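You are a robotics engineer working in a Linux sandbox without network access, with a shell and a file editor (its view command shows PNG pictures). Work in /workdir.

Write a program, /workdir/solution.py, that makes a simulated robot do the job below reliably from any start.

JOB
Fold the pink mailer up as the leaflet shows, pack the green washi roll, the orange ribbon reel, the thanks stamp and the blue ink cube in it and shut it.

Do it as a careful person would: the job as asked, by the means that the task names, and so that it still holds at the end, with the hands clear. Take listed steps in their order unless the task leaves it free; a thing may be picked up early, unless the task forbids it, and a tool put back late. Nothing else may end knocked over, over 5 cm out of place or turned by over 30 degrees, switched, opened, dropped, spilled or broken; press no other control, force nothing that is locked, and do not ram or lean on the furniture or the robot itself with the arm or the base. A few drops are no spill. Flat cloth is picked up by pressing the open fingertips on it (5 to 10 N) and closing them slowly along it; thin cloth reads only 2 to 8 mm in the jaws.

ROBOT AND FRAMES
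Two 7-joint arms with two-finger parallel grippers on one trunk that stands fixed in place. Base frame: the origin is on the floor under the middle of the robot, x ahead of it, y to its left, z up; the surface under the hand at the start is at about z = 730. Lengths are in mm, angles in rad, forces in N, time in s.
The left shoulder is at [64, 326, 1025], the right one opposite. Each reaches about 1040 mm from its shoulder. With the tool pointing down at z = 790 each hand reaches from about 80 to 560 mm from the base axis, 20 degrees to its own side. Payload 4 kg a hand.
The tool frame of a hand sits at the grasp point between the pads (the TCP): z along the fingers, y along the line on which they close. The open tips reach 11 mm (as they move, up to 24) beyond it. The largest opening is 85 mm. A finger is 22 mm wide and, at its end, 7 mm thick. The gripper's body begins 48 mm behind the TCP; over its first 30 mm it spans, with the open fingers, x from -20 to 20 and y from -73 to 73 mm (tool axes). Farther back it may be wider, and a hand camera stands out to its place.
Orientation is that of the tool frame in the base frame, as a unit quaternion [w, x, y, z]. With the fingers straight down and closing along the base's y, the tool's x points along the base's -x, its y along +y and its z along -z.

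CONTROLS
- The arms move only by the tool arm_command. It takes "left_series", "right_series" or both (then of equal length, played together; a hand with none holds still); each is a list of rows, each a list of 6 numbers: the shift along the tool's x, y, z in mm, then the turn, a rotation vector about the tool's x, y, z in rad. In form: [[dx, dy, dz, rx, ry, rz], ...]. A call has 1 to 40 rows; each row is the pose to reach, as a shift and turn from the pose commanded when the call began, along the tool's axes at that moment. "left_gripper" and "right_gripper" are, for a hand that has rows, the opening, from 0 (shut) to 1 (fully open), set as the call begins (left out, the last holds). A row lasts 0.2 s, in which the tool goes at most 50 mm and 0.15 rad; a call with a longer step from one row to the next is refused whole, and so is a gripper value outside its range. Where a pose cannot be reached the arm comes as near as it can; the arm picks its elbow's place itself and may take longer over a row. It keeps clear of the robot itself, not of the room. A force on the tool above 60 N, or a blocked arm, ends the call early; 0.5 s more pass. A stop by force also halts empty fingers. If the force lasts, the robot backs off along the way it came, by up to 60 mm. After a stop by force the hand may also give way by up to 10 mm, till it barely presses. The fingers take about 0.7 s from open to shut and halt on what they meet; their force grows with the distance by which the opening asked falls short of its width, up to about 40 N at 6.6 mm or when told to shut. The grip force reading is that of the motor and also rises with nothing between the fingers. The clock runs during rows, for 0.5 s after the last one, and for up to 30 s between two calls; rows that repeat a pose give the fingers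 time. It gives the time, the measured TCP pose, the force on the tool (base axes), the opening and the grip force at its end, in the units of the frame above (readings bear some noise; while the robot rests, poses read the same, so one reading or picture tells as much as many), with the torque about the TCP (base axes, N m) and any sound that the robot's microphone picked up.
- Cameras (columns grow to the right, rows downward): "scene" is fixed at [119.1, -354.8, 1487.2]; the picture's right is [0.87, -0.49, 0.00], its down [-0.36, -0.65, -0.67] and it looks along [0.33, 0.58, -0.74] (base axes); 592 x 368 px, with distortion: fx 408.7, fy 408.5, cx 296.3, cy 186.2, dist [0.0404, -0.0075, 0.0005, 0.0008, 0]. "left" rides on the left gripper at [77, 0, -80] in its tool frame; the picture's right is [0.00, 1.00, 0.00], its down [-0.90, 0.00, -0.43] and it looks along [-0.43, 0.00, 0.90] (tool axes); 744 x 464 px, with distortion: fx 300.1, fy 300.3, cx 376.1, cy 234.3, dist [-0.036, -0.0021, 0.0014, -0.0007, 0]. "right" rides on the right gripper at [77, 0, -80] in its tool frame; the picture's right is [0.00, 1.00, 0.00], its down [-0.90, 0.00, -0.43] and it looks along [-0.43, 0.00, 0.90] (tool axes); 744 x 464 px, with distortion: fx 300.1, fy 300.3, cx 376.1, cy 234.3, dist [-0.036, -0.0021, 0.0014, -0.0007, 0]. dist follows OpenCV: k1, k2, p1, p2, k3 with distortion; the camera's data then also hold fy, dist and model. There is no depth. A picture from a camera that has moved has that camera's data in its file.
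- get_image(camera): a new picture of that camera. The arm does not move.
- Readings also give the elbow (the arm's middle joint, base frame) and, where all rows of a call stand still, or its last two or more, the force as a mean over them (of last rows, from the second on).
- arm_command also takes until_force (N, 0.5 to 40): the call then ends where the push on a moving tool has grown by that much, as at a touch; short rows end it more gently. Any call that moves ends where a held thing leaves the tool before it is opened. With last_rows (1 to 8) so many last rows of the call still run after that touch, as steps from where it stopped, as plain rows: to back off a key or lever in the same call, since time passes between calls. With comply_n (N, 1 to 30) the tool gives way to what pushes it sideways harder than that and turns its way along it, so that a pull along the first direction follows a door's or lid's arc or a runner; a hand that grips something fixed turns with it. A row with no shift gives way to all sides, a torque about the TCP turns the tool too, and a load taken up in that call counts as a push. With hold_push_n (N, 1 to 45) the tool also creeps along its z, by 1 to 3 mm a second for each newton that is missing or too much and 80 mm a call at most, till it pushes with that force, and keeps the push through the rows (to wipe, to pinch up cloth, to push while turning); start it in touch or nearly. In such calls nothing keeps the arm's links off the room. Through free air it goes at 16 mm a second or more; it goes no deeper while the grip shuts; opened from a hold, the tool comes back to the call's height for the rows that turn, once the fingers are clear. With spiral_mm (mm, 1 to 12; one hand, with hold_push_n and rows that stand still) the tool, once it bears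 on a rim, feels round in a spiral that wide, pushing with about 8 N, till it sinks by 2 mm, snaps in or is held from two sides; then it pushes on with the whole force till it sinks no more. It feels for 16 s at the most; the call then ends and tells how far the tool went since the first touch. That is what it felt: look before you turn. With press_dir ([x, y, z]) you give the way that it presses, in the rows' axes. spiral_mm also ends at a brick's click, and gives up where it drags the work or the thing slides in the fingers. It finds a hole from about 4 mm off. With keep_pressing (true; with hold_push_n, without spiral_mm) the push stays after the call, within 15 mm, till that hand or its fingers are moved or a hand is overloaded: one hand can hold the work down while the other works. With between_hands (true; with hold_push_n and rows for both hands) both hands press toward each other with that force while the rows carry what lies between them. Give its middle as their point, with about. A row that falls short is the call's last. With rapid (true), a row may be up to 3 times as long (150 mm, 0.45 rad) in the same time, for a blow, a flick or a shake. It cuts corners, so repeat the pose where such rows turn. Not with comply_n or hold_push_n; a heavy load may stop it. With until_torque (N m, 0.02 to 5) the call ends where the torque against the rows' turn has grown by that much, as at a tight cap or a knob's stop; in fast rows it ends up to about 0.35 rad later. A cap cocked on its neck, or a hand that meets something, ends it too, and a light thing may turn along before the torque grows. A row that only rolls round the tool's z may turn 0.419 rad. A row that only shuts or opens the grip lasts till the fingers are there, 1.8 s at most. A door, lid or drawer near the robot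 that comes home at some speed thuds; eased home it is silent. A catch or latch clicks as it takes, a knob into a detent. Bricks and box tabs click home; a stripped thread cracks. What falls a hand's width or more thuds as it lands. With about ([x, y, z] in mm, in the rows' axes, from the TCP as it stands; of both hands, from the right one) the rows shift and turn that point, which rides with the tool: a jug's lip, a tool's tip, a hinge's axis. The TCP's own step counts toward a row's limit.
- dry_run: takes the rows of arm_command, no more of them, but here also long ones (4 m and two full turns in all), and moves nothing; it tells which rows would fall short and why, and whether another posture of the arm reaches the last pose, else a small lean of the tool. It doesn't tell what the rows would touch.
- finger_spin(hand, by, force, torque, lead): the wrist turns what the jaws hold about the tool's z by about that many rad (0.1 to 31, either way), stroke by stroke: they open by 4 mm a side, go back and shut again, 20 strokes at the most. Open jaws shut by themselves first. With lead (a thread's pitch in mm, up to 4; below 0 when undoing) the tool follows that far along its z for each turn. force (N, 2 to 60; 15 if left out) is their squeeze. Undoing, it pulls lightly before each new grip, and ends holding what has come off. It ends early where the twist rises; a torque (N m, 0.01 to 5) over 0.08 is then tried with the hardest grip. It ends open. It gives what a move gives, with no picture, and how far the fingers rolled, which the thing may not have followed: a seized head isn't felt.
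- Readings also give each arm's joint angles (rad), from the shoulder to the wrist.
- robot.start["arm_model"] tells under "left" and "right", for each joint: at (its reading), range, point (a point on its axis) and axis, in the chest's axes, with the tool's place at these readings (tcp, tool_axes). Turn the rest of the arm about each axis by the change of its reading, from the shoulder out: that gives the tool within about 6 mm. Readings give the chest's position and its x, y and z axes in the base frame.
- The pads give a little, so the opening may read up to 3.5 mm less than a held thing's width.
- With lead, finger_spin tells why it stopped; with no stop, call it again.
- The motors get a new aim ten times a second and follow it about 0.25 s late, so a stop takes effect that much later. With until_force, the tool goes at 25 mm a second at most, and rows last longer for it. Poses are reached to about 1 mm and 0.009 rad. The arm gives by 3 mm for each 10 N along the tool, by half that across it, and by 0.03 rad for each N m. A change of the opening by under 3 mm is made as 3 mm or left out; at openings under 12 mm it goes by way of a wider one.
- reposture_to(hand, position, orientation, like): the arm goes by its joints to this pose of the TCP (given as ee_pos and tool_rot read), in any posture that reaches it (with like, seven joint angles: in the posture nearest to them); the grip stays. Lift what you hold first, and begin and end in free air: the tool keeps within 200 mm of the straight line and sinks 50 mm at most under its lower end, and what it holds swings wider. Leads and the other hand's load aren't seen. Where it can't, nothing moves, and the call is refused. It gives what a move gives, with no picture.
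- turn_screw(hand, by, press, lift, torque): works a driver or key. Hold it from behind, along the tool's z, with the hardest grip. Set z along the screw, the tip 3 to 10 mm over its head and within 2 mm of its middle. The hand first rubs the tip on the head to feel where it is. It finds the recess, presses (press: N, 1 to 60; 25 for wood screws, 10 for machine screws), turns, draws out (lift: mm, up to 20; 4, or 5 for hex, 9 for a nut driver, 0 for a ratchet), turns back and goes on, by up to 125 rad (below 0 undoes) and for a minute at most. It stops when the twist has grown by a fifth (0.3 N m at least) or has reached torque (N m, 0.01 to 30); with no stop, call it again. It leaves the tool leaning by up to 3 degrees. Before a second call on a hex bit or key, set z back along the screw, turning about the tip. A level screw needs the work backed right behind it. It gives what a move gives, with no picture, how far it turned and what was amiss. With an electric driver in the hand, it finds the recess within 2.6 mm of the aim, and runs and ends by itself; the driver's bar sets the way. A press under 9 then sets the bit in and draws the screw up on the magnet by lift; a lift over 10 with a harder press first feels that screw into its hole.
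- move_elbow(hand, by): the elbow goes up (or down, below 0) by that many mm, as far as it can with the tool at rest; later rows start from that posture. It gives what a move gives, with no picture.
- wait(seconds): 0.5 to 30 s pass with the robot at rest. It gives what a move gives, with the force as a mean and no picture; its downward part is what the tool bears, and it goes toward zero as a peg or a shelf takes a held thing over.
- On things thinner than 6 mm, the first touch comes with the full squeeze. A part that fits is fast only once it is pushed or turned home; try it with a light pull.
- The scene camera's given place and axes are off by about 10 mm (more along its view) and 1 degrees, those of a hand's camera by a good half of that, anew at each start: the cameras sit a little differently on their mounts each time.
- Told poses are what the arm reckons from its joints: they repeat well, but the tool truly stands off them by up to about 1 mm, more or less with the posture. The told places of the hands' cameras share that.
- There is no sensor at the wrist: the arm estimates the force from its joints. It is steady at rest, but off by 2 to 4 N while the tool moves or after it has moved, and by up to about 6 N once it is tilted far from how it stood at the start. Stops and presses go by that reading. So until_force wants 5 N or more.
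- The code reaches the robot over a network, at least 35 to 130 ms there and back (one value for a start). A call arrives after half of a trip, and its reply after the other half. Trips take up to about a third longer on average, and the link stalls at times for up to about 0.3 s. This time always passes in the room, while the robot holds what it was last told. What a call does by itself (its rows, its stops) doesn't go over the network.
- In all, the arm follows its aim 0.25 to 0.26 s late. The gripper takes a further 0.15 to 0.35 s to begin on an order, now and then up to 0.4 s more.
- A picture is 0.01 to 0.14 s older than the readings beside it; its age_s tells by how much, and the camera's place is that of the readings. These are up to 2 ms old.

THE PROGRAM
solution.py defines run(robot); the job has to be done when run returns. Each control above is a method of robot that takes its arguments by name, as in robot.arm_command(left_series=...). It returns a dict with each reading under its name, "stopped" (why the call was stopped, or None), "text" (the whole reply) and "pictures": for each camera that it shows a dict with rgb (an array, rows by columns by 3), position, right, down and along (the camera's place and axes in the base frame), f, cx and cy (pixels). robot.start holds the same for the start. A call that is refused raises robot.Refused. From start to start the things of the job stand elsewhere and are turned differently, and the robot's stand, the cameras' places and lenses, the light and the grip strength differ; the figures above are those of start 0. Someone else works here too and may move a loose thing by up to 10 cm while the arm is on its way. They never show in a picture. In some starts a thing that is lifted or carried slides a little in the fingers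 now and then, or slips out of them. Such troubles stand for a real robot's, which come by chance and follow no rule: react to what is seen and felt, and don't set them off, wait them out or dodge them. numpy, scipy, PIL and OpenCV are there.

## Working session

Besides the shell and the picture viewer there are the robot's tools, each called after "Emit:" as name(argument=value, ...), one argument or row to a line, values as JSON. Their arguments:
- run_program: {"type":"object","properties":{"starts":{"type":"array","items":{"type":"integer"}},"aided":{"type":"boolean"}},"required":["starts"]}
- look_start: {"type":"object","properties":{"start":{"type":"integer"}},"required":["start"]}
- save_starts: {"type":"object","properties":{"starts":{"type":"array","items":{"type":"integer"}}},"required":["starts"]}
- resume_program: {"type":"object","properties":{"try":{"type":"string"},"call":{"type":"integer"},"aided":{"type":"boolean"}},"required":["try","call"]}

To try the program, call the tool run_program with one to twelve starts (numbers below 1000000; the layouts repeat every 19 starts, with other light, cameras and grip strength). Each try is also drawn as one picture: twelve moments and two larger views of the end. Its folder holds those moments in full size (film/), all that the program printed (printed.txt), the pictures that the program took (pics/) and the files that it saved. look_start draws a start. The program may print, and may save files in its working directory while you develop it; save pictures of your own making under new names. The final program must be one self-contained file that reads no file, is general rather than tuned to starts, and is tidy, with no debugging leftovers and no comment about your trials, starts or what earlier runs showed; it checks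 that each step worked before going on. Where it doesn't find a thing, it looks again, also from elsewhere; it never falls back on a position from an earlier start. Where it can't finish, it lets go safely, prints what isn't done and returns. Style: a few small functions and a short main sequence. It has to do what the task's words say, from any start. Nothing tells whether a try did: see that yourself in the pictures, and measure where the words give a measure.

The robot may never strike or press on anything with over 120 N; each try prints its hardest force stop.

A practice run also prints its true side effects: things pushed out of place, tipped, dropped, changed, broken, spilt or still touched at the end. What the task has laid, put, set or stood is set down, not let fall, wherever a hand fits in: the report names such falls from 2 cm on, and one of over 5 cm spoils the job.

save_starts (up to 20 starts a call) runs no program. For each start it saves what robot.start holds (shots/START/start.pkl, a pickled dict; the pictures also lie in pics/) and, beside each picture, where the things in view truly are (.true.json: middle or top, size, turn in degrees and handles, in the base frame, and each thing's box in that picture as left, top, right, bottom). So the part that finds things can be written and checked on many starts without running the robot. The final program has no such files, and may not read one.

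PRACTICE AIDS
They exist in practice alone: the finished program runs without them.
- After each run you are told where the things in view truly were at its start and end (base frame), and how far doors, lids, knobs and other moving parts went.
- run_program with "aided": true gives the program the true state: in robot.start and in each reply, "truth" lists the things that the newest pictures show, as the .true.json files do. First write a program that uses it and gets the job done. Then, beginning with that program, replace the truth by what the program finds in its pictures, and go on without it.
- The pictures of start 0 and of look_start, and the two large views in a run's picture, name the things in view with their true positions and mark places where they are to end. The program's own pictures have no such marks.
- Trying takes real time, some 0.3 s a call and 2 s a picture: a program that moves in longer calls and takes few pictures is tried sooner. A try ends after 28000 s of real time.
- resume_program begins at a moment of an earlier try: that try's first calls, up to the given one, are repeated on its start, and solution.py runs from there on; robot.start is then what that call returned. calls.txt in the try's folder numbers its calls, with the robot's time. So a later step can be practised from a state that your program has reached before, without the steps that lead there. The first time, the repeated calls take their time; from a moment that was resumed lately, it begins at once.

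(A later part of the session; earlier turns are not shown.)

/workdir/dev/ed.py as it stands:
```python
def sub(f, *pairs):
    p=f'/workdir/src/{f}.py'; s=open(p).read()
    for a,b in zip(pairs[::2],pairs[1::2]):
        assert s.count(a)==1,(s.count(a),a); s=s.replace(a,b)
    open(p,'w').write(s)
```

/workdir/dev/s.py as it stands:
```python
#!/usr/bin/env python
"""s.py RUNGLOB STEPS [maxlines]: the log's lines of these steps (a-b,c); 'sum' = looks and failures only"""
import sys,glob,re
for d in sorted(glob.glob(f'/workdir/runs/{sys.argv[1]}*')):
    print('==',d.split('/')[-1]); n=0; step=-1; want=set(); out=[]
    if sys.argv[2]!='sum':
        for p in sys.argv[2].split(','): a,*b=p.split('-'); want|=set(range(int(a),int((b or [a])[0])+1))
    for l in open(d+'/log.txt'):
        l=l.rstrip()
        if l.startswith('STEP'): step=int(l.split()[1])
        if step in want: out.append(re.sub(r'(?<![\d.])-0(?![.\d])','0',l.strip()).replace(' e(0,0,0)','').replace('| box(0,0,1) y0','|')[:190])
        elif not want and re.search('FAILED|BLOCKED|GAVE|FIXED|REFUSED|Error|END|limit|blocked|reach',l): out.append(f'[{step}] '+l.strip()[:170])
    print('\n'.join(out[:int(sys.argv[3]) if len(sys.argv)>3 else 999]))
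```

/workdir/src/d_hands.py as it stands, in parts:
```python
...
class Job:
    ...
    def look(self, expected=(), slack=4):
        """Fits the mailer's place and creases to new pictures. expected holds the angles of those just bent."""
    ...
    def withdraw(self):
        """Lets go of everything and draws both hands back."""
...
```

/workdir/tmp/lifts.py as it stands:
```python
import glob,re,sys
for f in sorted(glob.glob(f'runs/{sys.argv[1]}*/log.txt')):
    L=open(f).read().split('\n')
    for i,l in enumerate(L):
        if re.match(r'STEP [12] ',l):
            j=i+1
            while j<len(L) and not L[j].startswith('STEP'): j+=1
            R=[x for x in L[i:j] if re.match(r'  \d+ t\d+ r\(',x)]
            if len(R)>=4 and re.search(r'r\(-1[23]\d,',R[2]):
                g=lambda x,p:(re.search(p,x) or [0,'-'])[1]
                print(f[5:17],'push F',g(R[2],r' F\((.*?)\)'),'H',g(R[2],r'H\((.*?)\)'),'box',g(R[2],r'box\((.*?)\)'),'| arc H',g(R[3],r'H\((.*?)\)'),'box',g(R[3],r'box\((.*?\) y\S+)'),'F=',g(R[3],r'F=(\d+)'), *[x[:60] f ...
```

Emit:
run_program(
  starts=[326,322,327,328,221],
  aided=true,
)

```text
start 326: the program ran to its end; ended at 55 s after 27 calls; force stops 0; side effects: swap box is still touched; picture: runs/065_start326/film.png
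truly, at the start (base frame, mm): pink mailer middle [415.0, 193.0, 731.0], turned -75.0 degrees; green washi roll middle [344.0, -119.0, 743.0], turned 104.0 degrees; pink mailer inside top [419.0, 194.0, 733.0], turned -75.0 degrees; orange ribbon reel middle [461.0, -179.0, 743.0], turned -96.0 degrees; thanks stamp middle [364.0, -202.0, 743.0], turned -70.0 degrees; blue ink cube middle [441.0, -95.0, 743.0], turned -82.0 degrees; bamboo tray middle [402.0, -149.0, 737.0], turned -76.0 degrees; teal t-shirt middle [638.0, -349.0, 763.0], its own corners (two of the hem, then the upper outer ends) [[559.0, -297.0, 732.0], [734.0, -276.0, 735.0], [705.0, -345.0, 731.0], [617.0, -353.0, 731.0]], the middle of its top edge [702.0, -366.0, 732.0], 18% lying open; pink mailer back wall middle [507.0, 218.0, 731.0], turned to -0.0 degrees (shut 90.0, open 0.0); pink mailer right back ear middle [539.0, 98.0, 731.0], turned to 0.0 degrees (shut 90.0, open 0.0); pink mailer lid middle [598.0, 243.0, 731.0], turned to -0.0 degrees (shut 90.0, open 0.0); pink mailer right inner wall middle [468.0, 1.0, 731.0], turned to 0.0 degrees (shut 90.0, open 0.0); pink mailer right lid wing middle [628.0, 137.0, 731.0], turned to 0.0 degrees (shut 90.0, open 0.0); pink mailer right outer wall middle [450.0, 67.0, 731.0], turned to 0.0 degrees (shut 90.0, open 0.0); pink mailer left back ear middle [473.0, 337.0, 731.0], turned to 0.0 degrees (shut 90.0, open 0.0); pink mailer right wall top middle [459.0, 34.0, 731.0], turned to 0.0 degrees (shut 90.0, open 0.0)
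truly, at the end (base frame, mm): pink mailer middle [416.0, 193.0, 731.0], turned -74.0 degrees; green washi roll middle [344.0, -119.0, 743.0], turned 104.0 degrees; pink mailer inside top [420.0, 194.0, 733.0], turned -74.0 degrees; orange ribbon reel middle [461.0, -179.0, 743.0], turned -96.0 degrees; thanks stamp middle [364.0, -202.0, 743.0], turned -70.0 degrees; blue ink cube middle [441.0, -95.0, 743.0], turned -82.0 degrees; pink mailer back wall middle [508.0, 218.0, 731.0], turned to 0.0 degrees (shut 90.0, open 0.0); pink mailer front wall middle [328.0, 168.0, 747.0], turned to 29.8 degrees (shut 90.0, open 0.0); pink mailer left outer wall middle [381.0, 318.0, 731.0], turned to 0.0 degrees (shut 90.0, open 0.0); pink mailer right outer wall middle [451.0, 67.0, 731.0], turned to 0.0 degrees (shut 90.0, open 0.0); pink mailer right front ear middle [363.0, 49.0, 747.0], turned to 0.0 degrees (shut 90.0, open 0.0); pink mailer left back ear middle [474.0, 337.0, 732.0], turned to 0.0 degrees (shut 90.0, open 0.0); pink mailer right back ear middle [540.0, 99.0, 732.0], turned to 0.0 degrees (shut 90.0, open 0.0); pink mailer left front ear middle [296.0, 287.0, 747.0], turned to 0.0 degrees (shut 90.0, open 0.0); pink mailer left wall top middle [372.0, 351.0, 732.0], turned to -0.0 degrees (shut 90.0, open 0.0); pink mailer right wall top middle [461.0, 34.0, 732.0], turned to -0.0 degrees (shut 90.0, open 0.0)
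truly, parts that move: pink mailer back wall turns from 90 (shut) to 0 (open) degrees: -0 at the start, -0 to -0 on the way, 0 at the end; pink mailer right back ear turns from 90 (shut) to 0 (open) degrees: 0 at the start, 0 to 0 on the way, 0 at the end; pink mailer lid turns from 90 (shut) to 0 (open) degrees: -0 at the start, -0 to -0 on the way, -0 at the end; pink mailer right inner wall turns from 90 (shut) to 0 (open) degrees: 0 at the start, 0 to 0 on the way, 0 at the end; pink mailer right lid wing turns from 90 (shut) to 0 (open) degrees: 0 at the start, 0 to 0 on the way, 0 at the end; pink mailer right outer wall turns from 90 (shut) to 0 (open) degrees: 0 at the start, 0 to 0 on the way, 0 at the end; pink mailer left back ear turns from 90 (shut) to 0 (open) degrees: 0 at the start, 0 to 0 on the way, 0 at the end; pink mailer right wall top turns from 90 (shut) to 0 (open) degrees: 0 at the start, 0 to 0 on the way, -0 at the end
END

start 322: the program ran to its end; ended at 55 s after 27 calls; force stops 0; side effects: swap box is still touched; picture: runs/065_start322/film.png
truly, at the start (base frame, mm): pink mailer middle [418.0, 205.0, 731.0], turned -121.0 degrees; green washi roll middle [334.0, -97.0, 743.0], turned 85.0 degrees; pink mailer inside top [421.0, 203.0, 733.0], turned -121.0 degrees; orange ribbon reel middle [427.0, -191.0, 743.0], turned -115.0 degrees; thanks stamp middle [327.0, -183.0, 743.0], turned -89.0 degrees; blue ink cube middle [434.0, -106.0, 743.0], turned -101.0 degrees; bamboo tray middle [380.0, -144.0, 737.0], turned -95.0 degrees; pink mailer back wall middle [500.0, 156.0, 731.0], turned to -0.0 degrees (shut 90.0, open 0.0); pink mailer right back ear middle [435.0, 50.0, 731.0], turned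 to 0.0 degrees (shut 90.0, open 0.0); pink mailer right outer wall middle [351.0, 93.0, 731.0], turned to 0.0 degrees (shut 90.0, open 0.0); pink mailer right wall top middle [333.0, 64.0, 731.0], turned to 0.0 degrees (shut 90.0, open 0.0); pink mailer lid middle [580.0, 107.0, 731.0], turned to -0.0 degrees (shut 90.0, open 0.0); pink mailer front wall middle [336.0, 254.0, 731.0], turned to 0.0 degrees (shut 90.0, open 0.0); pink mailer right lid wing middle [524.0, 12.0, 731.0], turned to 0.0 degrees (shut 90.0, open 0.0); pink mailer right inner wall middle [315.0, 34.0, 731.0], turned to 0.0 degrees (shut 90.0, open 0.0); pink mailer right front ear middle [273.0, 147.0, 731.0], turned to -0.0 degrees (shut 90.0, open 0.0)
truly, at the end (base frame, mm): pink mailer middle [418.0, 204.0, 731.0], turned -121.0 degrees; green washi roll middle [334.0, -97.0, 743.0], turned 85.0 degrees; pink mailer inside top [422.0, 202.0, 733.0], turned -121.0 degrees; orange ribbon reel middle [427.0, -191.0, 743.0], turned -115.0 degrees; thanks stamp middle [327.0, -183.0, 743.0], turned -89.0 degrees; blue ink cube middle [434.0, -106.0, 743.0], turned -101.0 degrees; pink mailer back wall middle [501.0, 156.0, 731.0], turned to 0.0 degrees (shut 90.0, open 0.0); pink mailer front wall middle [341.0, 250.0, 748.0], turned to 32.7 degrees (shut 90.0, open 0.0); pink mailer left outer wall middle [484.0, 316.0, 731.0], turned to 0.0 degrees (shut 90.0, open 0.0); pink mailer right outer wall middle [352.0, 92.0, 731.0], turned to 0.0 degrees (shut 90.0, open 0.0); pink mailer right front ear middle [278.0, 143.0, 748.0], turned to 0.0 degrees (shut 90.0, open 0.0); pink mailer left back ear middle [562.0, 263.0, 732.0], turned to 0.0 degrees (shut 90.0, open 0.0); pink mailer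 right back ear middle [436.0, 50.0, 732.0], turned to 0.0 degrees (shut 90.0, open 0.0); pink mailer left front ear middle [404.0, 356.0, 748.0], turned to 0.0 degrees (shut 90.0, open 0.0); pink mailer right wall top middle [334.0, 62.0, 732.0], turned to -0.0 degrees (shut 90.0, open 0.0); pink mailer lid middle [581.0, 108.0, 732.0], turned to -0.0 degrees (shut 90.0, open 0.0)
truly, parts that move: pink mailer back wall turns from 90 (shut) to 0 (open) degrees: -0 at the start, -0 to -0 on the way, 0 at the end; pink mailer right back ear turns from 90 (shut) to 0 (open) degrees: 0 at the start, 0 to 0 on the way, 0 at the end; pink mailer right outer wall turns from 90 (shut) to 0 (open) degrees: 0 at the start, 0 to 0 on the way, 0 at the end; pink mailer right wall top turns from 90 (shut) to 0 (open) degrees: 0 at the start, 0 to 0 on the way, -0 at the end; pink mailer lid turns from 90 (shut) to 0 (open) degrees: -0 at the start, -0 to -0 on the way, -0 at the end; pink mailer front wall turns from 90 (shut) to 0 (open) degrees: 0 at the start, 0 to 70.7 on the way, 32.7 at the end; pink mailer right lid wing turns from 90 (shut) to 0 (open) degrees: 0 at the start, 0 to 0 on the way, 0 at the end; pink mailer right inner wall turns from 90 (shut) to 0 (open) degrees: 0 at the start, 0 to 0 on the way, 0 at the end
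END

start 327: the program ran to its end; ended at 55 s after 27 calls; force stops 0; side effects: swap box is still touched; picture: runs/065_start327/film.png
truly, at the start (base frame, mm): pink mailer middle [439.0, 279.0, 731.0], turned -102.0 degrees; green washi roll middle [504.0, -35.0, 743.0], turned 84.0 degrees; pink mailer inside top [443.0, 279.0, 733.0], turned -102.0 degrees; orange ribbon reel middle [596.0, -131.0, 743.0], turned -116.0 degrees; thanks stamp middle [496.0, -121.0, 743.0], turned -89.0 degrees; blue ink cube middle [604.0, -45.0, 743.0], turned -102.0 degrees; pink mailer left back ear middle [556.0, 381.0, 731.0], turned to 0.0 degrees (shut 90.0, open 0.0); pink mailer left outer wall middle [465.0, 407.0, 731.0], turned to 0.0 degrees (shut 90.0, open 0.0); pink mailer back wall middle [532.0, 260.0, 731.0], turned to -0.0 degrees (shut 90.0, open 0.0); bamboo tray middle [550.0, -83.0, 737.0], turned -96.0 degrees; pink mailer left wall top middle [472.0, 441.0, 731.0], turned to 0.0 degrees (shut 90.0, open 0.0); pink mailer left inner wall middle [479.0, 474.0, 731.0], turned to 0.0 degrees (shut 90.0, open 0.0); pink mailer left front ear middle [372.0, 420.0, 731.0], turned to -0.0 degrees (shut 90.0, open 0.0); pink mailer left lid wing middle [648.0, 349.0, 731.0], turned to 0.0 degrees (shut 90.0, open 0.0); pink mailer front wall middle [345.0, 299.0, 731.0], turned to 0.0 degrees (shut 90.0, open 0.0); pink mailer lid middle [624.0, 241.0, 731.0], turned to -0.0 degrees (shut 90.0, open 0.0)
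truly, at the end (base frame, mm): pink mailer middle [439.0, 279.0, 731.0], turned -102.0 degrees; green washi roll middle [504.0, -35.0, 743.0], turned 84.0 degrees; pink mailer inside top [443.0, 279.0, 733.0], turned -102.0 degrees; orange ribbon reel middle [596.0, -131.0, 743.0], turned -116.0 degrees; thanks stamp middle [496.0, -121.0, 743.0], turned -89.0 degrees; blue ink cube middle [604.0, -45.0, 743.0], turned -102.0 degrees; pink mailer back wall middle [532.0, 260.0, 731.0], turned to 0.0 degrees (shut 90.0, open 0.0); pink mailer front wall middle [350.0, 298.0, 748.0], turned to 31.7 degrees (shut 90.0, open 0.0); pink mailer left outer wall middle [465.0, 407.0, 731.0], turned to 0.0 degrees (shut 90.0, open 0.0); pink mailer right outer wall middle [412.0, 152.0, 731.0], turned to 0.0 degrees (shut 90.0, open 0.0); pink mailer right front ear middle [326.0, 177.0, 747.0], turned to 0.0 degrees (shut 90.0, open 0.0); pink mailer right back ear middle [506.0, 139.0, 732.0], turned to 0.0 degrees (shut 90.0, open 0.0); pink mailer left front ear middle [376.0, 419.0, 747.0], turned to 0.0 degrees (shut 90.0, open 0.0); pink mailer left wall top middle [472.0, 441.0, 732.0], turned to -0.0 degrees (shut 90.0, open 0.0); pink mailer right wall top middle [405.0, 118.0, 732.0], turned to -0.0 degrees (shut 90.0, open 0.0); pink mailer lid middle [624.0, 241.0, 732.0], turned to -0.0 degrees (shut 90.0, open 0.0)
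truly, parts that move: pink mailer left back ear turns from 90 (shut) to 0 (open) degrees: 0 at the start, 0 to 0 on the way, 0 at the end; pink mailer left outer wall turns from 90 (shut) to 0 (open) degrees: 0 at the start, 0 to 0 on the way, 0 at the end; pink mailer back wall turns from 90 (shut) to 0 (open) degrees: -0 at the start, -0 to -0 on the way, 0 at the end; pink mailer left wall top turns from 90 (shut) to 0 (open) degrees: 0 at the start, 0 to 0 on the way, -0 at the end; pink mailer left inner wall turns from 90 (shut) to 0 (open) degrees: 0 at the start, 0 to 0 on the way, 0 at the end; pink mailer left front ear turns from 90 (shut) to 0 (open) degrees: -0 at the start, -0 to -0 on the way, 0 at the end; pink mailer left lid wing turns from 90 (shut) to 0 (open) degrees: 0 at the start, 0 to 0 on the way, 0 at the end; pink mailer front wall turns from 90 (shut) to 0 (open) degrees: 0 at the start, 0 to 69 on the way, 31.7 at the end
END

start 328: the program ran to its end; ended at 55 s after 27 calls; force stops 0; side effects: swap box is still touched; picture: runs/065_start328/film.png
truly, at the start (base frame, mm): pink mailer middle [460.0, 176.0, 731.0], turned -98.0 degrees; green washi roll middle [417.0, -289.0, 743.0], turned -179.0 degrees; pink mailer inside top [464.0, 175.0, 733.0], turned -98.0 degrees; orange ribbon reel middle [500.0, -187.0, 743.0], turned -19.0 degrees; thanks stamp middle [503.0, -287.0, 743.0], turned 7.0 degrees; blue ink cube middle [414.0, -189.0, 743.0], turned -5.0 degrees; pink mailer back wall middle [555.0, 163.0, 731.0], turned to -0.0 degrees (shut 90.0, open 0.0); pink mailer left back ear middle [570.0, 286.0, 731.0], turned to 0.0 degrees (shut 90.0, open 0.0); pink mailer right back ear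 middle [538.0, 41.0, 731.0], turned to 0.0 degrees (shut 90.0, open 0.0); pink mailer lid middle [648.0, 151.0, 731.0], turned to -0.0 degrees (shut 90.0, open 0.0); pink mailer left outer wall middle [477.0, 305.0, 731.0], turned to 0.0 degrees (shut 90.0, open 0.0); pink mailer right outer wall middle [443.0, 47.0, 731.0], turned to 0.0 degrees (shut 90.0, open 0.0); pink mailer front wall middle [366.0, 188.0, 731.0], turned to 0.0 degrees (shut 90.0, open 0.0); bamboo tray middle [458.0, -238.0, 737.0], turned 1.0 degrees; pink mailer left wall top middle [482.0, 339.0, 731.0], turned to 0.0 degrees (shut 90.0, open 0.0); pink mailer left lid wing middle [664.0, 260.0, 731.0], turned to 0.0 degrees (shut 90.0, open 0.0)
truly, at the end (base frame, mm): pink mailer middle [461.0, 175.0, 731.0], turned -97.0 degrees; green washi roll middle [417.0, -289.0, 743.0], turned -179.0 degrees; pink mailer inside top [465.0, 175.0, 733.0], turned -97.0 degrees; orange ribbon reel middle [500.0, -187.0, 743.0], turned -19.0 degrees; thanks stamp middle [503.0, -287.0, 743.0], turned 7.0 degrees; blue ink cube middle [414.0, -189.0, 743.0], turned -5.0 degrees; pink mailer back wall middle [556.0, 164.0, 731.0], turned to 0.0 degrees (shut 90.0, open 0.0); pink mailer front wall middle [371.0, 187.0, 748.0], turned to 31.2 degrees (shut 90.0, open 0.0); pink mailer left outer wall middle [477.0, 304.0, 731.0], turned to 0.0 degrees (shut 90.0, open 0.0); pink mailer right outer wall middle [445.0, 46.0, 731.0], turned to 0.0 degrees (shut 90.0, open 0.0); pink mailer right front ear middle [357.0, 64.0, 747.0], turned to 0.0 degrees (shut 90.0, open 0.0); pink mailer left back ear middle [570.0, 286.0, 732.0], turned to 0.0 degrees (shut 90.0, open 0.0); pink mailer right back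 ear middle [539.0, 41.0, 732.0], turned to 0.0 degrees (shut 90.0, open 0.0); pink mailer left front ear middle [387.0, 309.0, 747.0], turned to 0.0 degrees (shut 90.0, open 0.0); pink mailer right wall top middle [441.0, 12.0, 732.0], turned to -0.0 degrees (shut 90.0, open 0.0); pink mailer lid middle [649.0, 152.0, 732.0], turned to -0.0 degrees (shut 90.0, open 0.0)
truly, parts that move: pink mailer back wall turns from 90 (shut) to 0 (open) degrees: -0 at the start, -0 to -0 on the way, 0 at the end; pink mailer left back ear turns from 90 (shut) to 0 (open) degrees: 0 at the start, 0 to 0 on the way, 0 at the end; pink mailer right back ear turns from 90 (shut) to 0 (open) degrees: 0 at the start, 0 to 0 on the way, 0 at the end; pink mailer lid turns from 90 (shut) to 0 (open) degrees: -0 at the start, -0 to -0 on the way, -0 at the end; pink mailer left outer wall turns from 90 (shut) to 0 (open) degrees: 0 at the start, 0 to 0 on the way, 0 at the end; pink mailer right outer wall turns from 90 (shut) to 0 (open) degrees: 0 at the start, 0 to 0 on the way, 0 at the end; pink mailer front wall turns from 90 (shut) to 0 (open) degrees: 0 at the start, 0 to 68.1 on the way, 31.2 at the end; pink mailer left wall top turns from 90 (shut) to 0 (open) degrees: 0 at the start, 0 to 0 on the way, -0 at the end
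END

start 221: the program ran to its end; ended at 54 s after 27 calls; force stops 0; side effects: swap box is still touched; picture: runs/065_start221/film.png
truly, at the start (base frame, mm): pink mailer middle [400.0, 142.0, 731.0], turned -58.0 degrees; green washi roll middle [327.0, -138.0, 743.0], turned 90.0 degrees; pink mailer inside top [403.0, 144.0, 733.0], turned -58.0 degrees; orange ribbon reel middle [426.0, -225.0, 743.0], turned -110.0 degrees; thanks stamp middle [326.0, -224.0, 743.0], turned -84.0 degrees; blue ink cube middle [427.0, -139.0, 743.0], turned -96.0 degrees; pink mailer back wall middle [481.0, 192.0, 731.0], turned to -0.0 degrees (shut 90.0, open 0.0); pink mailer lid middle [561.0, 242.0, 731.0], turned to -0.0 degrees (shut 90.0, open 0.0); pink mailer right back ear middle [545.0, 86.0, 731.0], turned to 0.0 degrees (shut 90.0, open 0.0); pink mailer right lid wing middle [620.0, 148.0, 731.0], turned to 0.0 degrees (shut 90.0, open 0.0); pink mailer left back ear middle [415.0, 297.0, 731.0], turned to 0.0 degrees (shut 90.0, open 0.0); pink mailer left lid wing middle [504.0, 336.0, 731.0], turned to 0.0 degrees (shut 90.0, open 0.0); pink mailer tuck flap middle [638.0, 289.0, 731.0], turned to -0.0 degrees (shut 90.0, open 0.0); pink mailer right outer wall middle [468.0, 32.0, 731.0], turned to 0.0 degrees (shut 90.0, open 0.0); pink mailer left outer wall middle [332.0, 253.0, 731.0], turned to 0.0 degrees (shut 90.0, open 0.0); pink mailer right wall top middle [486.0, 2.0, 731.0], turned to 0.0 degrees (shut 90.0, open 0.0)
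truly, at the end (base frame, mm): pink mailer middle [400.0, 142.0, 731.0], turned -58.0 degrees; green washi roll middle [327.0, -138.0, 743.0], turned 90.0 degrees; pink mailer inside top [404.0, 144.0, 733.0], turned -58.0 degrees; orange ribbon reel middle [426.0, -225.0, 743.0], turned -110.0 degrees; thanks stamp middle [326.0, -224.0, 743.0], turned -84.0 degrees; blue ink cube middle [427.0, -139.0, 743.0], turned -96.0 degrees; pink mailer back wall middle [482.0, 192.0, 731.0], turned to 0.0 degrees (shut 90.0, open 0.0); pink mailer front wall middle [323.0, 94.0, 747.0], turned to 29.5 degrees (shut 90.0, open 0.0); pink mailer right outer wall middle [469.0, 32.0, 731.0], turned to 0.0 degrees (shut 90.0, open 0.0); pink mailer left outer wall middle [332.0, 253.0, 731.0], turned to 0.0 degrees (shut 90.0, open 0.0); pink mailer right front ear middle [388.0, -11.0, 746.0], turned to 0.0 degrees (shut 90.0, open 0.0); pink mailer right back ear middle [545.0, 86.0, 732.0], turned to 0.0 degrees (shut 90.0, open 0.0); pink mailer left back ear middle [416.0, 297.0, 732.0], turned to 0.0 degrees (shut 90.0, open 0.0); pink mailer left front ear middle [259.0, 200.0, 746.0], turned to 0.0 degrees (shut 90.0, open 0.0); pink mailer right wall top middle [487.0, 2.0, 732.0], turned to -0.0 degrees (shut 90.0, open 0.0); pink mailer left wall top middle [314.0, 282.0, 732.0], turned to -0.0 degrees (shut 90.0, open 0.0)
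truly, parts that move: pink mailer back wall turns from 90 (shut) to 0 (open) degrees: -0 at the start, -0 to -0 on the way, 0 at the end; pink mailer lid turns from 90 (shut) to 0 (open) degrees: -0 at the start, -0 to -0 on the way, -0 at the end; pink mailer right back ear turns from 90 (shut) to 0 (open) degrees: 0 at the start, 0 to 0 on the way, 0 at the end; pink mailer right lid wing turns from 90 (shut) to 0 (open) degrees: 0 at the start, 0 to 0 on the way, 0 at the end; pink mailer left back ear turns from 90 (shut) to 0 (open) degrees: 0 at the start, 0 to 0 on the way, 0 at the end; pink mailer left lid wing turns from 90 (shut) to 0 (open) degrees: 0 at the start, 0 to 0 on the way, 0 at the end; pink mailer tuck flap turns from 90 (shut) to 0 (open) degrees: -0 at the start, -0 to -0 on the way, -0 at the end; pink mailer right outer wall turns from 90 (shut) to 0 (open) degrees: 0 at the start, 0 to 0 on the way, 0 at the end
END
```

```bash
cd /workdir && python tmp/lifts.py 065
```

```text
065_start221 push F -19,-5,20 H 7,8,41 box -1,-1,1 | arc H 8,7,41 box -1,-1,1) y0 F= 65 LOOK 27 n=[75, 38] at(400.7,143.4,31.7) F=29 err(0.7,1.4,-0.
065_start322 push F -19,-0,5 H 6,-1,42 box 0,-0,1 | arc H 7,-2,41 box 1,-1,1) y-0 F= 71 LOOK 27 n=[72, 44] at(418.1,204.8,-30.3) F=34 err(0.1,0.8,0.
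065_start326 push F -20,-5,16 H 4,6,40 box 0,0,1 | arc H 5,6,42 box 1,0,1) y0 F= 65 LOOK 27 n=[79, 49] at(415.6,192.6,15.7) F=29 err(-0.4,-0.4,-
065_start327 push F -19,-4,11 H 6,-1,42 box 2,-0,1 | arc H 6,-1,42 box 2,-0,1) y-0 F= 69 LOOK 27 n=[69, 42] at(438.0,278.6,-11.8) F=30 err(-1.0,-0.4,
065_start328 push F -19,-3,12 H 6,1,41 box 0,1,1 | arc H 7,1,41 box 1,0,1) y0 F= 68 LOOK 27 n=[73, 48] at(461.0,174.6,-7.1) F=31 err(0.0,-0.4,-0
```

```bash
cd /workdir && python - <<'E'
import sys; sys.path.insert(0,'dev')
from ed import sub
sub('e_fold', "90, 15, 20, [(0, 57, 20)])", "90, 15, 21, [(0, 57, 20)])",
"""    job.look({'front': 25 if kept else 3})
""", """    if not kept:
        job.withdraw()
    job.look({'front': 29 if kept else 3})
""")
E
grep LOOK runs/064_start327/log.txt | sed -n 8,22p | cut -c1-130; python dev/s.py 064_start327 13 75 | cut -c1-175
```

```text
LOOK 69 n=[228, 65] at(411.5,309.4,1.3) B=62 lid=5 err(-1.5,0.4,0.3) 
LOOK 77 n=[80, 185] at(412.2,309.2,1.1)  err(-0.8,0.2,0.1) 
LOOK 81 n=[54, 174] at(412.7,309.8,1.0) RFe=73 err(-0.3,0.8,-0.0) 
LOOK 85 n=[46, 196] at(413.1,309.6,1.0) RBe=69 err(0.1,0.6,-0.0) 
LOOK 92 n=[155, 77] at(412.9,310.2,1.2)  err(-0.1,-0.8,0.2) 
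LOOK 96 n=[153, 57] at(413.1,310.5,1.2) LFe=73 err(0.1,-0.5,0.2) 
LOOK 100 n=[157, 58] at(412.8,311.1,1.2) LBe=70 err(-0.2,-0.9,0.2) 
LOOK 109 n=[152, 41] at(413.3,311.7,1.1) Li=73 err(-0.7,-0.3,0.1) 
LOOK 116 n=[173, 34] at(413.7,312.9,1.1) Lo=21 Li=58 err(-0.3,-0.1,0.1) 
LOOK 123 n=[36, 170] at(413.6,312.1,1.0)  err(0.6,1.1,0.0) 
LOOK 132 n=[31, 162] at(413.7,314.2,1.3) Ri=72 err(-0.3,0.2,0.3) 
LOOK 139 n=[24, 182] at(414.4,314.3,1.2) Ro=19 Ri=60 err(0.4,0.3,0.2) 
LOOK 170 n=[1, 13] at(414.4,314.3,1.2)  err(82.4,84.3,-4.8) F-18 B-19 RFe-18 RBe-19 Ro-44 Rt-36 Ri-53
LOOK 177 n=[0, 12] at(414.4,314.3,1.2)  err(82.4,113.3,-7.8) LBe-26 Lo+21 Li-53 RFe-16 RBe-18 Ro-40 Rt-14 Ri-46
LOOK 188 n=[20, 54] at(418.3,169.1,11.5)  err(67.3,8.1,-0.5) Lo+20 Li-11 Rt-24 Ri-14
== 064_start327
STEP 13 lock the right wall try 1 t=265 real=570
140 t268 r(0,-154,43;181) e(0,1,0) F(-2,1,0) H(-1,1,26) w85 |
141 t270 r(0,-121,42;181) F(-2,1,0) H(-1,1,26) w85 |
142 t273 r(0,-96,62;181) e(0,1,0) F(-1,2,0) H(-1,1,26) w85 | F=60 B=57 Ro=46
143 t274 r(0,-148,118;181) e(0,0,-1) F(0,4,0) H(-1,1,24) w85 | Ro=42
144 t276 r(0,-160,99;181) F(-3,4,1) H(-1,1,24) w44 |
145 t278 l(4,12,124;181) e(-2,-2,-1) F(0,1,0) |
146 t286 l(0,111,115;-89) e(0,1,-1) F(-1,0,1) |
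147 t287 l(0,111,66;-89) F(0,0,2) w85 |
148 t289 l(2,110,51;-89) e(1,1,3) F(0,2,9) w88 |
149 t291 r(21,-98,66;176) e(0,0,-1) F(-1,1,1) w45 | box(0,0,2) y0 RFe=82 RBe=81 Ro=74 Ri=83
150 t293 l(2,106,51;-89) e(2,1,2) F(0,-1,7) w75 | box(0,0,2) y1 LFe=77 LBe=73 RFe=85 RBe=83
151 t294 l(1,101,51;-89) e(1,1,2) F(-1,-2,5) w62 | box(0,0,2) y0 LFe=83 LBe=78 RBe=85
152 t295 l(1,97,48;-89) e(1,0,2) F(0,-1,7) w47 | box(0,0,2) y0 LFe=88 LBe=83 RFe=88 RBe=87
153 t296 l(2,94,46;-89) e(2,1,4) F(1,1,11) w35 | box(0,0,2) y0 LFe=91 LBe=86
154 t300 r(24,-78,30;181) e(1,0,5) F(1,-4,8) w46 | RFe=90 RBe=90 Ro=90 Rt=10 Ri=128
155 t302 r(23,-83,30;181) e(1,1,4) F(1,0,5) w32 | Ri=138
156 t303 r(23,-86,29;181) e(1,3,3) F(0,3,3) w26 | Rt=17
157 t304 r(22,-90,30;181) e(0,3,3) F(1,5,3) w20 | box(-1,0,1) y0 Rt=31 Ri=133
158 t306 r(22,-93,30;181) e(0,2,3) F(0,3,6) w14 | box(-1,0,1) y0 Rt=44 Ri=128
BLOCKED not gripped
159 t309 l(1,94,50;-89) e(1,1,8) F(1,0,5) w52 | box(-1,0,1) y0 LBe=83 Rt=58 Ri=122
160 t310 l(-2,98,91;-89) F(-2,0,0) w49 | box(0,1,2) y0 LFe=86
161 t312 r(22,-95,27;181) F(-2,0,2) w24 | box(-1,-7,1) y0 LFe=73 LBe=68 Lo=18 Rt=44 Ri=117
162 t314 r(-8,-95,67;181) F(0,3,-1) w24 | box(-22,-13,21) y-5 t12 Rt=42
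163 t315 r(-8,-95,110;181) F(1,1,-1) w25 | box(-30,-24,47) y0 t23
164 t318 r(-34,-169,209;178) e(0,0,-1) F(-1,2,-3) w30 | box(-83,-88,184) y9 t31 F=81 B=81 Li=43 Rt=37 Ri=111
165 t318 l(-2,98,109;-89) e(0,0,-1) F(-1,-1,1) w49 | box(-83,-85,192) y9 t31 Lt=-3 Ri=116
166 t326 l(-26,170,209;183) e(0,0,-1) F(0,1,0) w49 | box(-84,-83,197) y5 t39 Li=54 Ri=113
167 t327 r(-34,-169,210;178) F(1,0,0) w25 | box(-84,-83,197) y5 t39
168 t328 r(-34,-169,210;178) F(1,0,0) w25 | box(-84,-83,197) y5 t39
LOOK 170 n=[1, 13] at(414.4,314.3,1.2)  err(82.4,84.3,-4.8) F-18 B-19 RFe-18 RBe-19 Ro-44 Rt-36 Ri-53
STEP 13 lock the right wall try 2 t=328 real=702
171 t330 r(-34,-169,210;178) F(1,0,0) w25 | box(-84,-83,197) y5 t39
172 t331 r(-34,-168,190;178) e(0,1,0) F(-2,2,1) w25 | box(-84,-82,177) y5 t39
173 t333 l(6,19,130;182) e(1,5,0) F(1,9,2) | box(-83,-92,162) y4 t38 LBe=89 Lo=4 Li=122 Lw=-3 Rt=31
174 t334 l(4,14,9;181) e(-1,0,-1) F(-1,3,3) | box(-84,-111,116) y8 t41 LBe=97 Lo=0 Lt=5 Li=114 Ro=86 Rt=14 Ri=107
175 t336 l(4,14,3;181) e(-1,0,-7) F(-4,3,27) | box(-85,-112,115) y8 t42 LBe=96 Li=111 RFe=88 RBe=88
LOOK 177 n=[0, 12] at(414.4,314.3,1.2)  err(82.4,113.3,-7.8) LBe-26 Lo+21 Li-53 RFe-16 RBe-18 Ro-40 Rt-14 Ri-46
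BLOCKED the mailer is not seen
178 t340 r(-34,-169,189;177) e(0,1,-1) F(0,0,2) H(-4,2,26) w52 | box(-88,-114,102) y11 t43 LBe=71 Lo=16 Li=100 Lw=-2 RFe=78 RBe=77 Ro=66 Rt=23 Ri=78
179 t341 r(-43,-192,233;177) e(0,0,-1) F(0,2,0) H(-5,2,25) w52 | box(-73,-155,52) y11 t52 F=64 B=54 lid=-2 LBe=68 Lo=2 Lt=1 Li=72 RFe=72
180 t342 l(-5,34,39;182) e(-2,1,0) F(1,0,1) | box(-67,-152,55) y11 t56 B=56 Li=69 Ri=74
181 t342 r(-43,-191,233;177) e(0,1,-1) F(0,1,-2) w52 | box(-67,-152,55) y11 t56
182 t344 r(-33,-169,230;177) F(-2,3,-1) w52 | box(-67,-152,55) y11 t56
183 t345 l(-5,34,111;182) e(0,1,1) F(-1,1,2) | box(-67,-152,55) y11 t56
184 t347 l(-26,172,230;182) e(0,1,0) F(0,-1,0) | box(-67,-152,55) y11 t56 RBe=70 Ro=49
185 t347 r(-34,-169,230;177) F(-3,2,-1) w52 | box(-67,-152,55) y11 t56
186 t348 r(-34,-169,230;177) F(-3,2,0) w52 | box(-67,-152,55) y11 t56
LOOK 188 n=[20, 54] at(418.3,169.1,11.5)  err(67.3,8.1,-0.5) Lo+20 Li-11 Rt-24 Ri-14
STEP 13 lock the right wall try 3 t=348 real=749
189 t351 r(-38,-17,230;177) F(-3,2,-1) w52 | box(-68,5,55) y0 t56
190 t352 r(-64,-161,190;177) F(0,3,1) w52 | box(-68,5,55) y0 t56
191 t355 l(5,14,132;191) e(0,0,2) F(-1,1,-1) | box(-68,5,55) y0 t56
192 t357 l(7,15,15;192) e(2,1,5) F(-1,-1,10) | box(-42,6,37) y-2 t34 F=85 B=52 RFe=82 Ro=44
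193 t359 l(7,14,13;192) e(2,0,3) F(-3,2,26) | box(-44,6,33) y-2 t30 F=90 Lo=6 RFe=87
LOOK 195 n=[2, 50] at(418.3,169.1,11.5)  err(44.3,3.1,1.5) F-32 Lo+15 RFe-15 Ri-14
BLOCKED the mailer is not seen
196 t361 r(-63,-160,190;177) F(-1,2,2) H(-2,1,26) w67 | box(-44,6,33) y-2 t30
197 t363 r(-76,-182,232;177) e(0,0,-1) F(1,4,0) H(-3,1,26) w67 | box(-44,6,33) y-2 t30
198 t364 l(-3,34,48;191) e(-3,1,-1) F(-1,-1,2) | box(-39,12,49) y0 t48 F=62 B=50 LFe=67 Lo=2 RFe=73
199 t365 r(-76,-181,232;177) e(0,1,-1) F(0,3,0) w67 | box(-39,12,49) y0 t48
200 t366 r(-63,-160,249;177) e(0,1,-1) F(0,3,0) w67 | box(-39,12,49) y0 t48
201 t367 l(-4,34,110;191) F(-1,0,0) | box(-37,13,50) y0 t49 LFe=62
202 t369 l(3,172,250;182) e(-2,-1,0) F(-1,-1,1) | box(-37,13,50) y0 t49
203 t369 r(-63,-160,249;177) e(0,1,-1) F(0,3,0) w67 | box(-37,13,50) y0 t49
204 t370 r(-63,-160,249;177) e(0,1,-1) F(0,3,0) w67 | box(-37,13,50) y0 t49
LOOK 206 n=[56, 44] at(440.4,186.7,12.0)  err(61.4,12.7,-0.0) LFe+11 Lo+20 Li-11 Rt-24 Ri-14
STEP 13 lock the right wall try 4 t=370 real=789
207 t372 r(-90,-172,249;177) e(0,1,-1) F(0,3,0) w67 | box(-63,0,50) y0 t49
208 t373 r(-65,-159,190;177) e(0,1,0) F(0,0,1) w67 | box(-63,0,50) y0 t49
209 t374 l(5,14,129;192) e(0,0,-1) F(0,0,0) | box(-63,0,50) y0 t49
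210 t376 l(5,14,10;192) F(0,-2,0) | box(-35,0,1) y-8 F=64
211 t378 l(5,15,5;192) e(0,1,-5) F(-3,-1,25) | box(-35,0,1) y-8
LOOK 213 n=[27, 142] at(406.4,179.1,4.0)  err(0.4,0.1,-0.0) LFe+11 Lo+21 Li-11 Ri-14
```

```bash
cd /workdir && ls && wc -l src/*.py && cat src/d_hands.py
```

```text
dev
mk.py
pics
runs
shots
solution.py
src
start0
tmp
  154 src/a_geom.py
  152 src/b_see.py
   64 src/c_things.py
  180 src/d_hands.py
  324 src/e_fold.py
   89 src/f_pack.py
  107 src/g_shut.py
   29 src/h_run.py
  115 src/z_dev.py
 1214 total
# ---------------------------------------------------------------- the hands

def raised(pose, height):
    """The pose moved straight up to at least this height over the table."""
    return np.r_[pose[:2], max(pose[2], TABLE + height), pose[3:]]


def shifted(pose, shift):
    return pose + np.r_[shift, 0, 0, 0]


def rows_through(start, poses, step, turn):
    """Rows from the start through the poses, none of them longer than step or turn."""
    rows = [start]
    for pose in poses:
        change = pose - rows[-1]
        count = max((np.linalg.norm(change[:3]) + .42 * np.linalg.norm(change[4:])) / step, np.linalg.norm(change[3:]) / turn, 1)
        rows += list(np.linspace(rows[-1], pose, int(np.ceil(count - 1e-6)) + 1)[1:])
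    return rows[1:]


class Hand:
    """One arm. aim is the pose that it was last told; it is unsure after the arm has given way."""

    def __init__(self, job, side):
        self.job, self.side, self.name = job, side, HAND[side]
        self.aim, self.unsure, self.taken_from = np.zeros(6), False, None

    def read(self, what):
        return np.array(self.job.reading[f'{self.name}_{what}'])

    def pose(self):
        return pose_of(self.read('ee_pos'), tool_axes(self.job.reading, self.name), self.aim[3])

    def view(self):
        picture = self.job.robot.get_image(camera=self.name)['pictures'][self.name]
        return View(self.name, picture, self.job.reading, self.job.state)

    def unfold(self, pose, like):
        """Brings the arm into a posture near these joint angles."""
        self.job.reading = self.job.robot.reposture_to(hand=self.name, position=tcp(pose).tolist(), like=like,
                                                       orientation=np.roll(Rotation.from_matrix(axes(pose)).as_quat(), 1).tolist())
        self.aim = pose

    def send(self, rows, options):
        """Plays up to 40 rows. Returns how many of them are dealt with, or None if the hand has stopped at a touch."""
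        start, tool = tcp(self.aim), axes(self.aim)
        series = [[*(tcp(row) - start) @ tool, *Rotation.from_matrix(tool.T @ axes(row)).as_rotvec()] for row in rows]
        if 'press_dir' in options:
            options = {**options, 'press_dir': (options['press_dir'] @ tool).tolist()}
        reply = self.job.reading = self.job.robot.arm_command(**{self.name + '_series': np.array(series).tolist()}, **options)
        self.job.clicks += reply['text'].count('click')
        cut = re.search(r'(?:stopped in|arm can:) row (\d+)', reply['text'])
        self.aim, self.unsure = rows[-1], self.unsure or bool(cut) or 'hold_push_n' in options
        if reply['stopped']:
            for hand in self.job.hands.values():
                hand.aim, hand.unsure = hand.pose(), True
            if 'held thing left' in reply['stopped']:
                return int(cut[1]) - 1
            if 'until_force' in options and 'passed its limit' not in reply['stopped']:
                return None
            raise Blocked(reply['stopped'])
        if cut or 'hold_push_n' in options:
            self.aim = shifted(self.pose(), -self.read('ft_force') / [2, 2, 3])
        return int(cut[1]) if cut else len(rows)

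    def go(self, *poses, jaws=None, step=40, turn=7.5, still=0, **options):
        """Takes the hand through the poses. Returns whether it has stopped at a touch."""
        poses = poses or [self.aim]
        rows = rows_through(self.aim, poses, step, turn) + [poses[-1]] * still
        if jaws is not None:
            options[self.name + '_gripper'] = jaws / 85
        cuts = done = 0
        while rows and cuts < 4 and (done := self.send(rows[:40], options)) is not None:
            cuts += done < len(rows[:40])
            rows = rows_through(self.aim, rows[done:], step, turn)
        if done is not None and 'hold_push_n' not in options and np.linalg.norm(self.aim[:3] - poses[-1][:3]) > 30:
            raise Blocked('out of reach')
        miss, high = np.linalg.norm(self.pose()[:3] - self.aim[:3]), self.aim[2] > TABLE + 70
        if np.linalg.norm(self.read('ft_force')) < 5 and (self.unsure and (high or jaws is None) or miss > 3.5 and high):
            self.aim, self.unsure = self.pose(), False
        return done is None

    def rise(self, height=110, jaws=None):
        self.go(raised(self.aim, height), jaws=jaws)

    def pinch(self, least, most, *poses):
        """Shuts the jaws and checks the width of what they hold."""
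        self.go(*poses, jaws=0, still=2)
        if not least <= self.read('gripper_width') <= most:
            raise Blocked('not gripped')

    def lower(self, pose):
        """Lowers what the hand holds until it stands. Returns whether that is at the pose."""
        self.go(raised(self.aim, 88), shifted(pose, -82 * axes(pose)[:, 2]), shifted(pose, 26 * Z))
        self.go(shifted(pose, -7 * Z), step=4, until_force=6)
        return self.aim[2] < pose[2] + 10

    def let_go(self):
        self.taken_from = None
        self.go(jaws=min(self.read('gripper_width') + 8, 85), still=2)
        self.go(shifted(self.aim, -90 * axes(self.aim)[:, 2]))

    def holds_down(self, pose):
        return self.read('ft_force')[2] > 12 and np.linalg.norm(self.pose()[:2] - pose[:2]) < 15

    def hold_down(self, pose, force=25, back=0.2, jaws=0):
        """Presses the card onto the table. The push is turned back against the hand's lean, so that it does not shove."""
        if not self.holds_down(pose):
            self.go(raised(pose, 130), jaws=jaws)
            self.go(raised(pose, 30), pose)
            self.go(still=5, hold_push_n=force, keep_pressing=True, press_dir=rot([pose[5], -pose[4], 0], back) @ -Z)


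class Job:
    """The robot, its newest readings and what is known of the mailer and the cameras."""

    def __init__(self, robot):
        self.robot, self.reading, self.clicks, self.attempt = robot, robot.start, 0, 0
        self.found_at, self.unpacked = None, list(THINGS)
        self.state = dict.fromkeys([*list(PANELS)[1:], *mount('left'), *mount('right')], 0.0)
        self.state.update(x=430.0, y=200.0, yaw=0.0)
        self.hands = {side: Hand(self, side) for side in HAND}
        self.left, self.right = self.hands[1], self.hands[-1]

    @property
    def box(self):
        return Frame(self.state['x'], self.state['y'], self.state['yaw'])

    def moved_to(self, frame):
        self.state.update(x=frame.origin[0], y=frame.origin[1], yaw=frame.yaw)

    def lookout(self, side, height=190):
        """A pose beside the mailer from which the hand's camera sees all of it."""
        return Frame(self.state['x'], self.state['y'])((-30, side * 170, height), 180, (0, side * 28), pitch=10)

    def stand_by(self, side, height=190):
        """Lifts a hand off and takes it to its lookout."""
        self.hands[side].rise()
        self.hands[side].go(self.lookout(side, height))

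    def look(self, expected=(), slack=4):
        """Fits the mailer's place and creases to new pictures. expected holds the angles of those just bent."""
        self.state.update(expected)
        expected_state = dict(self.state)
        spread = {**dict.fromkeys(dict(expected), 12), 'x': slack, 'y': slack, 'yaw': slack / 2}
        views = [hand.view() for hand in self.hands.values()]
        search(self.state, views, spread)
        if sum(refine(self.state, views, {**dict.fromkeys(list(PANELS)[1:], 1.5), **spread}, expected_state)) < 70:
            self.state.update(expected_state)
            raise Blocked('the mailer is not seen')

    def withdraw(self):
        """Lets go of everything and draws both hands back."""
        for hand in sorted(self.hands.values(), key=lambda h: h.read('ft_force')[2] > 12):
            with suppress(Blocked):
                if hand.taken_from is not None:
                    hand.lower(hand.taken_from)
                    hand.let_go()
            with suppress(Blocked):
                if hand.read('gripper_width') > 1.5:
                    hand.go(jaws=min(hand.read('gripper_width') + 15, 85))
                hand.go(shifted(hand.aim, -50 * axes(hand.aim)[:, 2]))
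        for side in (-1, 1, -1):
            with suppress(Blocked):
                self.stand_by(side, 210 + 20 * self.attempt)

    def manage(self, step, *details):
        """Tries a step until it has worked, four times at the most."""
        for self.attempt in range(4):
            try:
                if step(self, *details):
                    return True
            except (Blocked, self.robot.Refused):
                self.withdraw()
                with suppress(Blocked):
                    self.look(slack=10)
        return False
```

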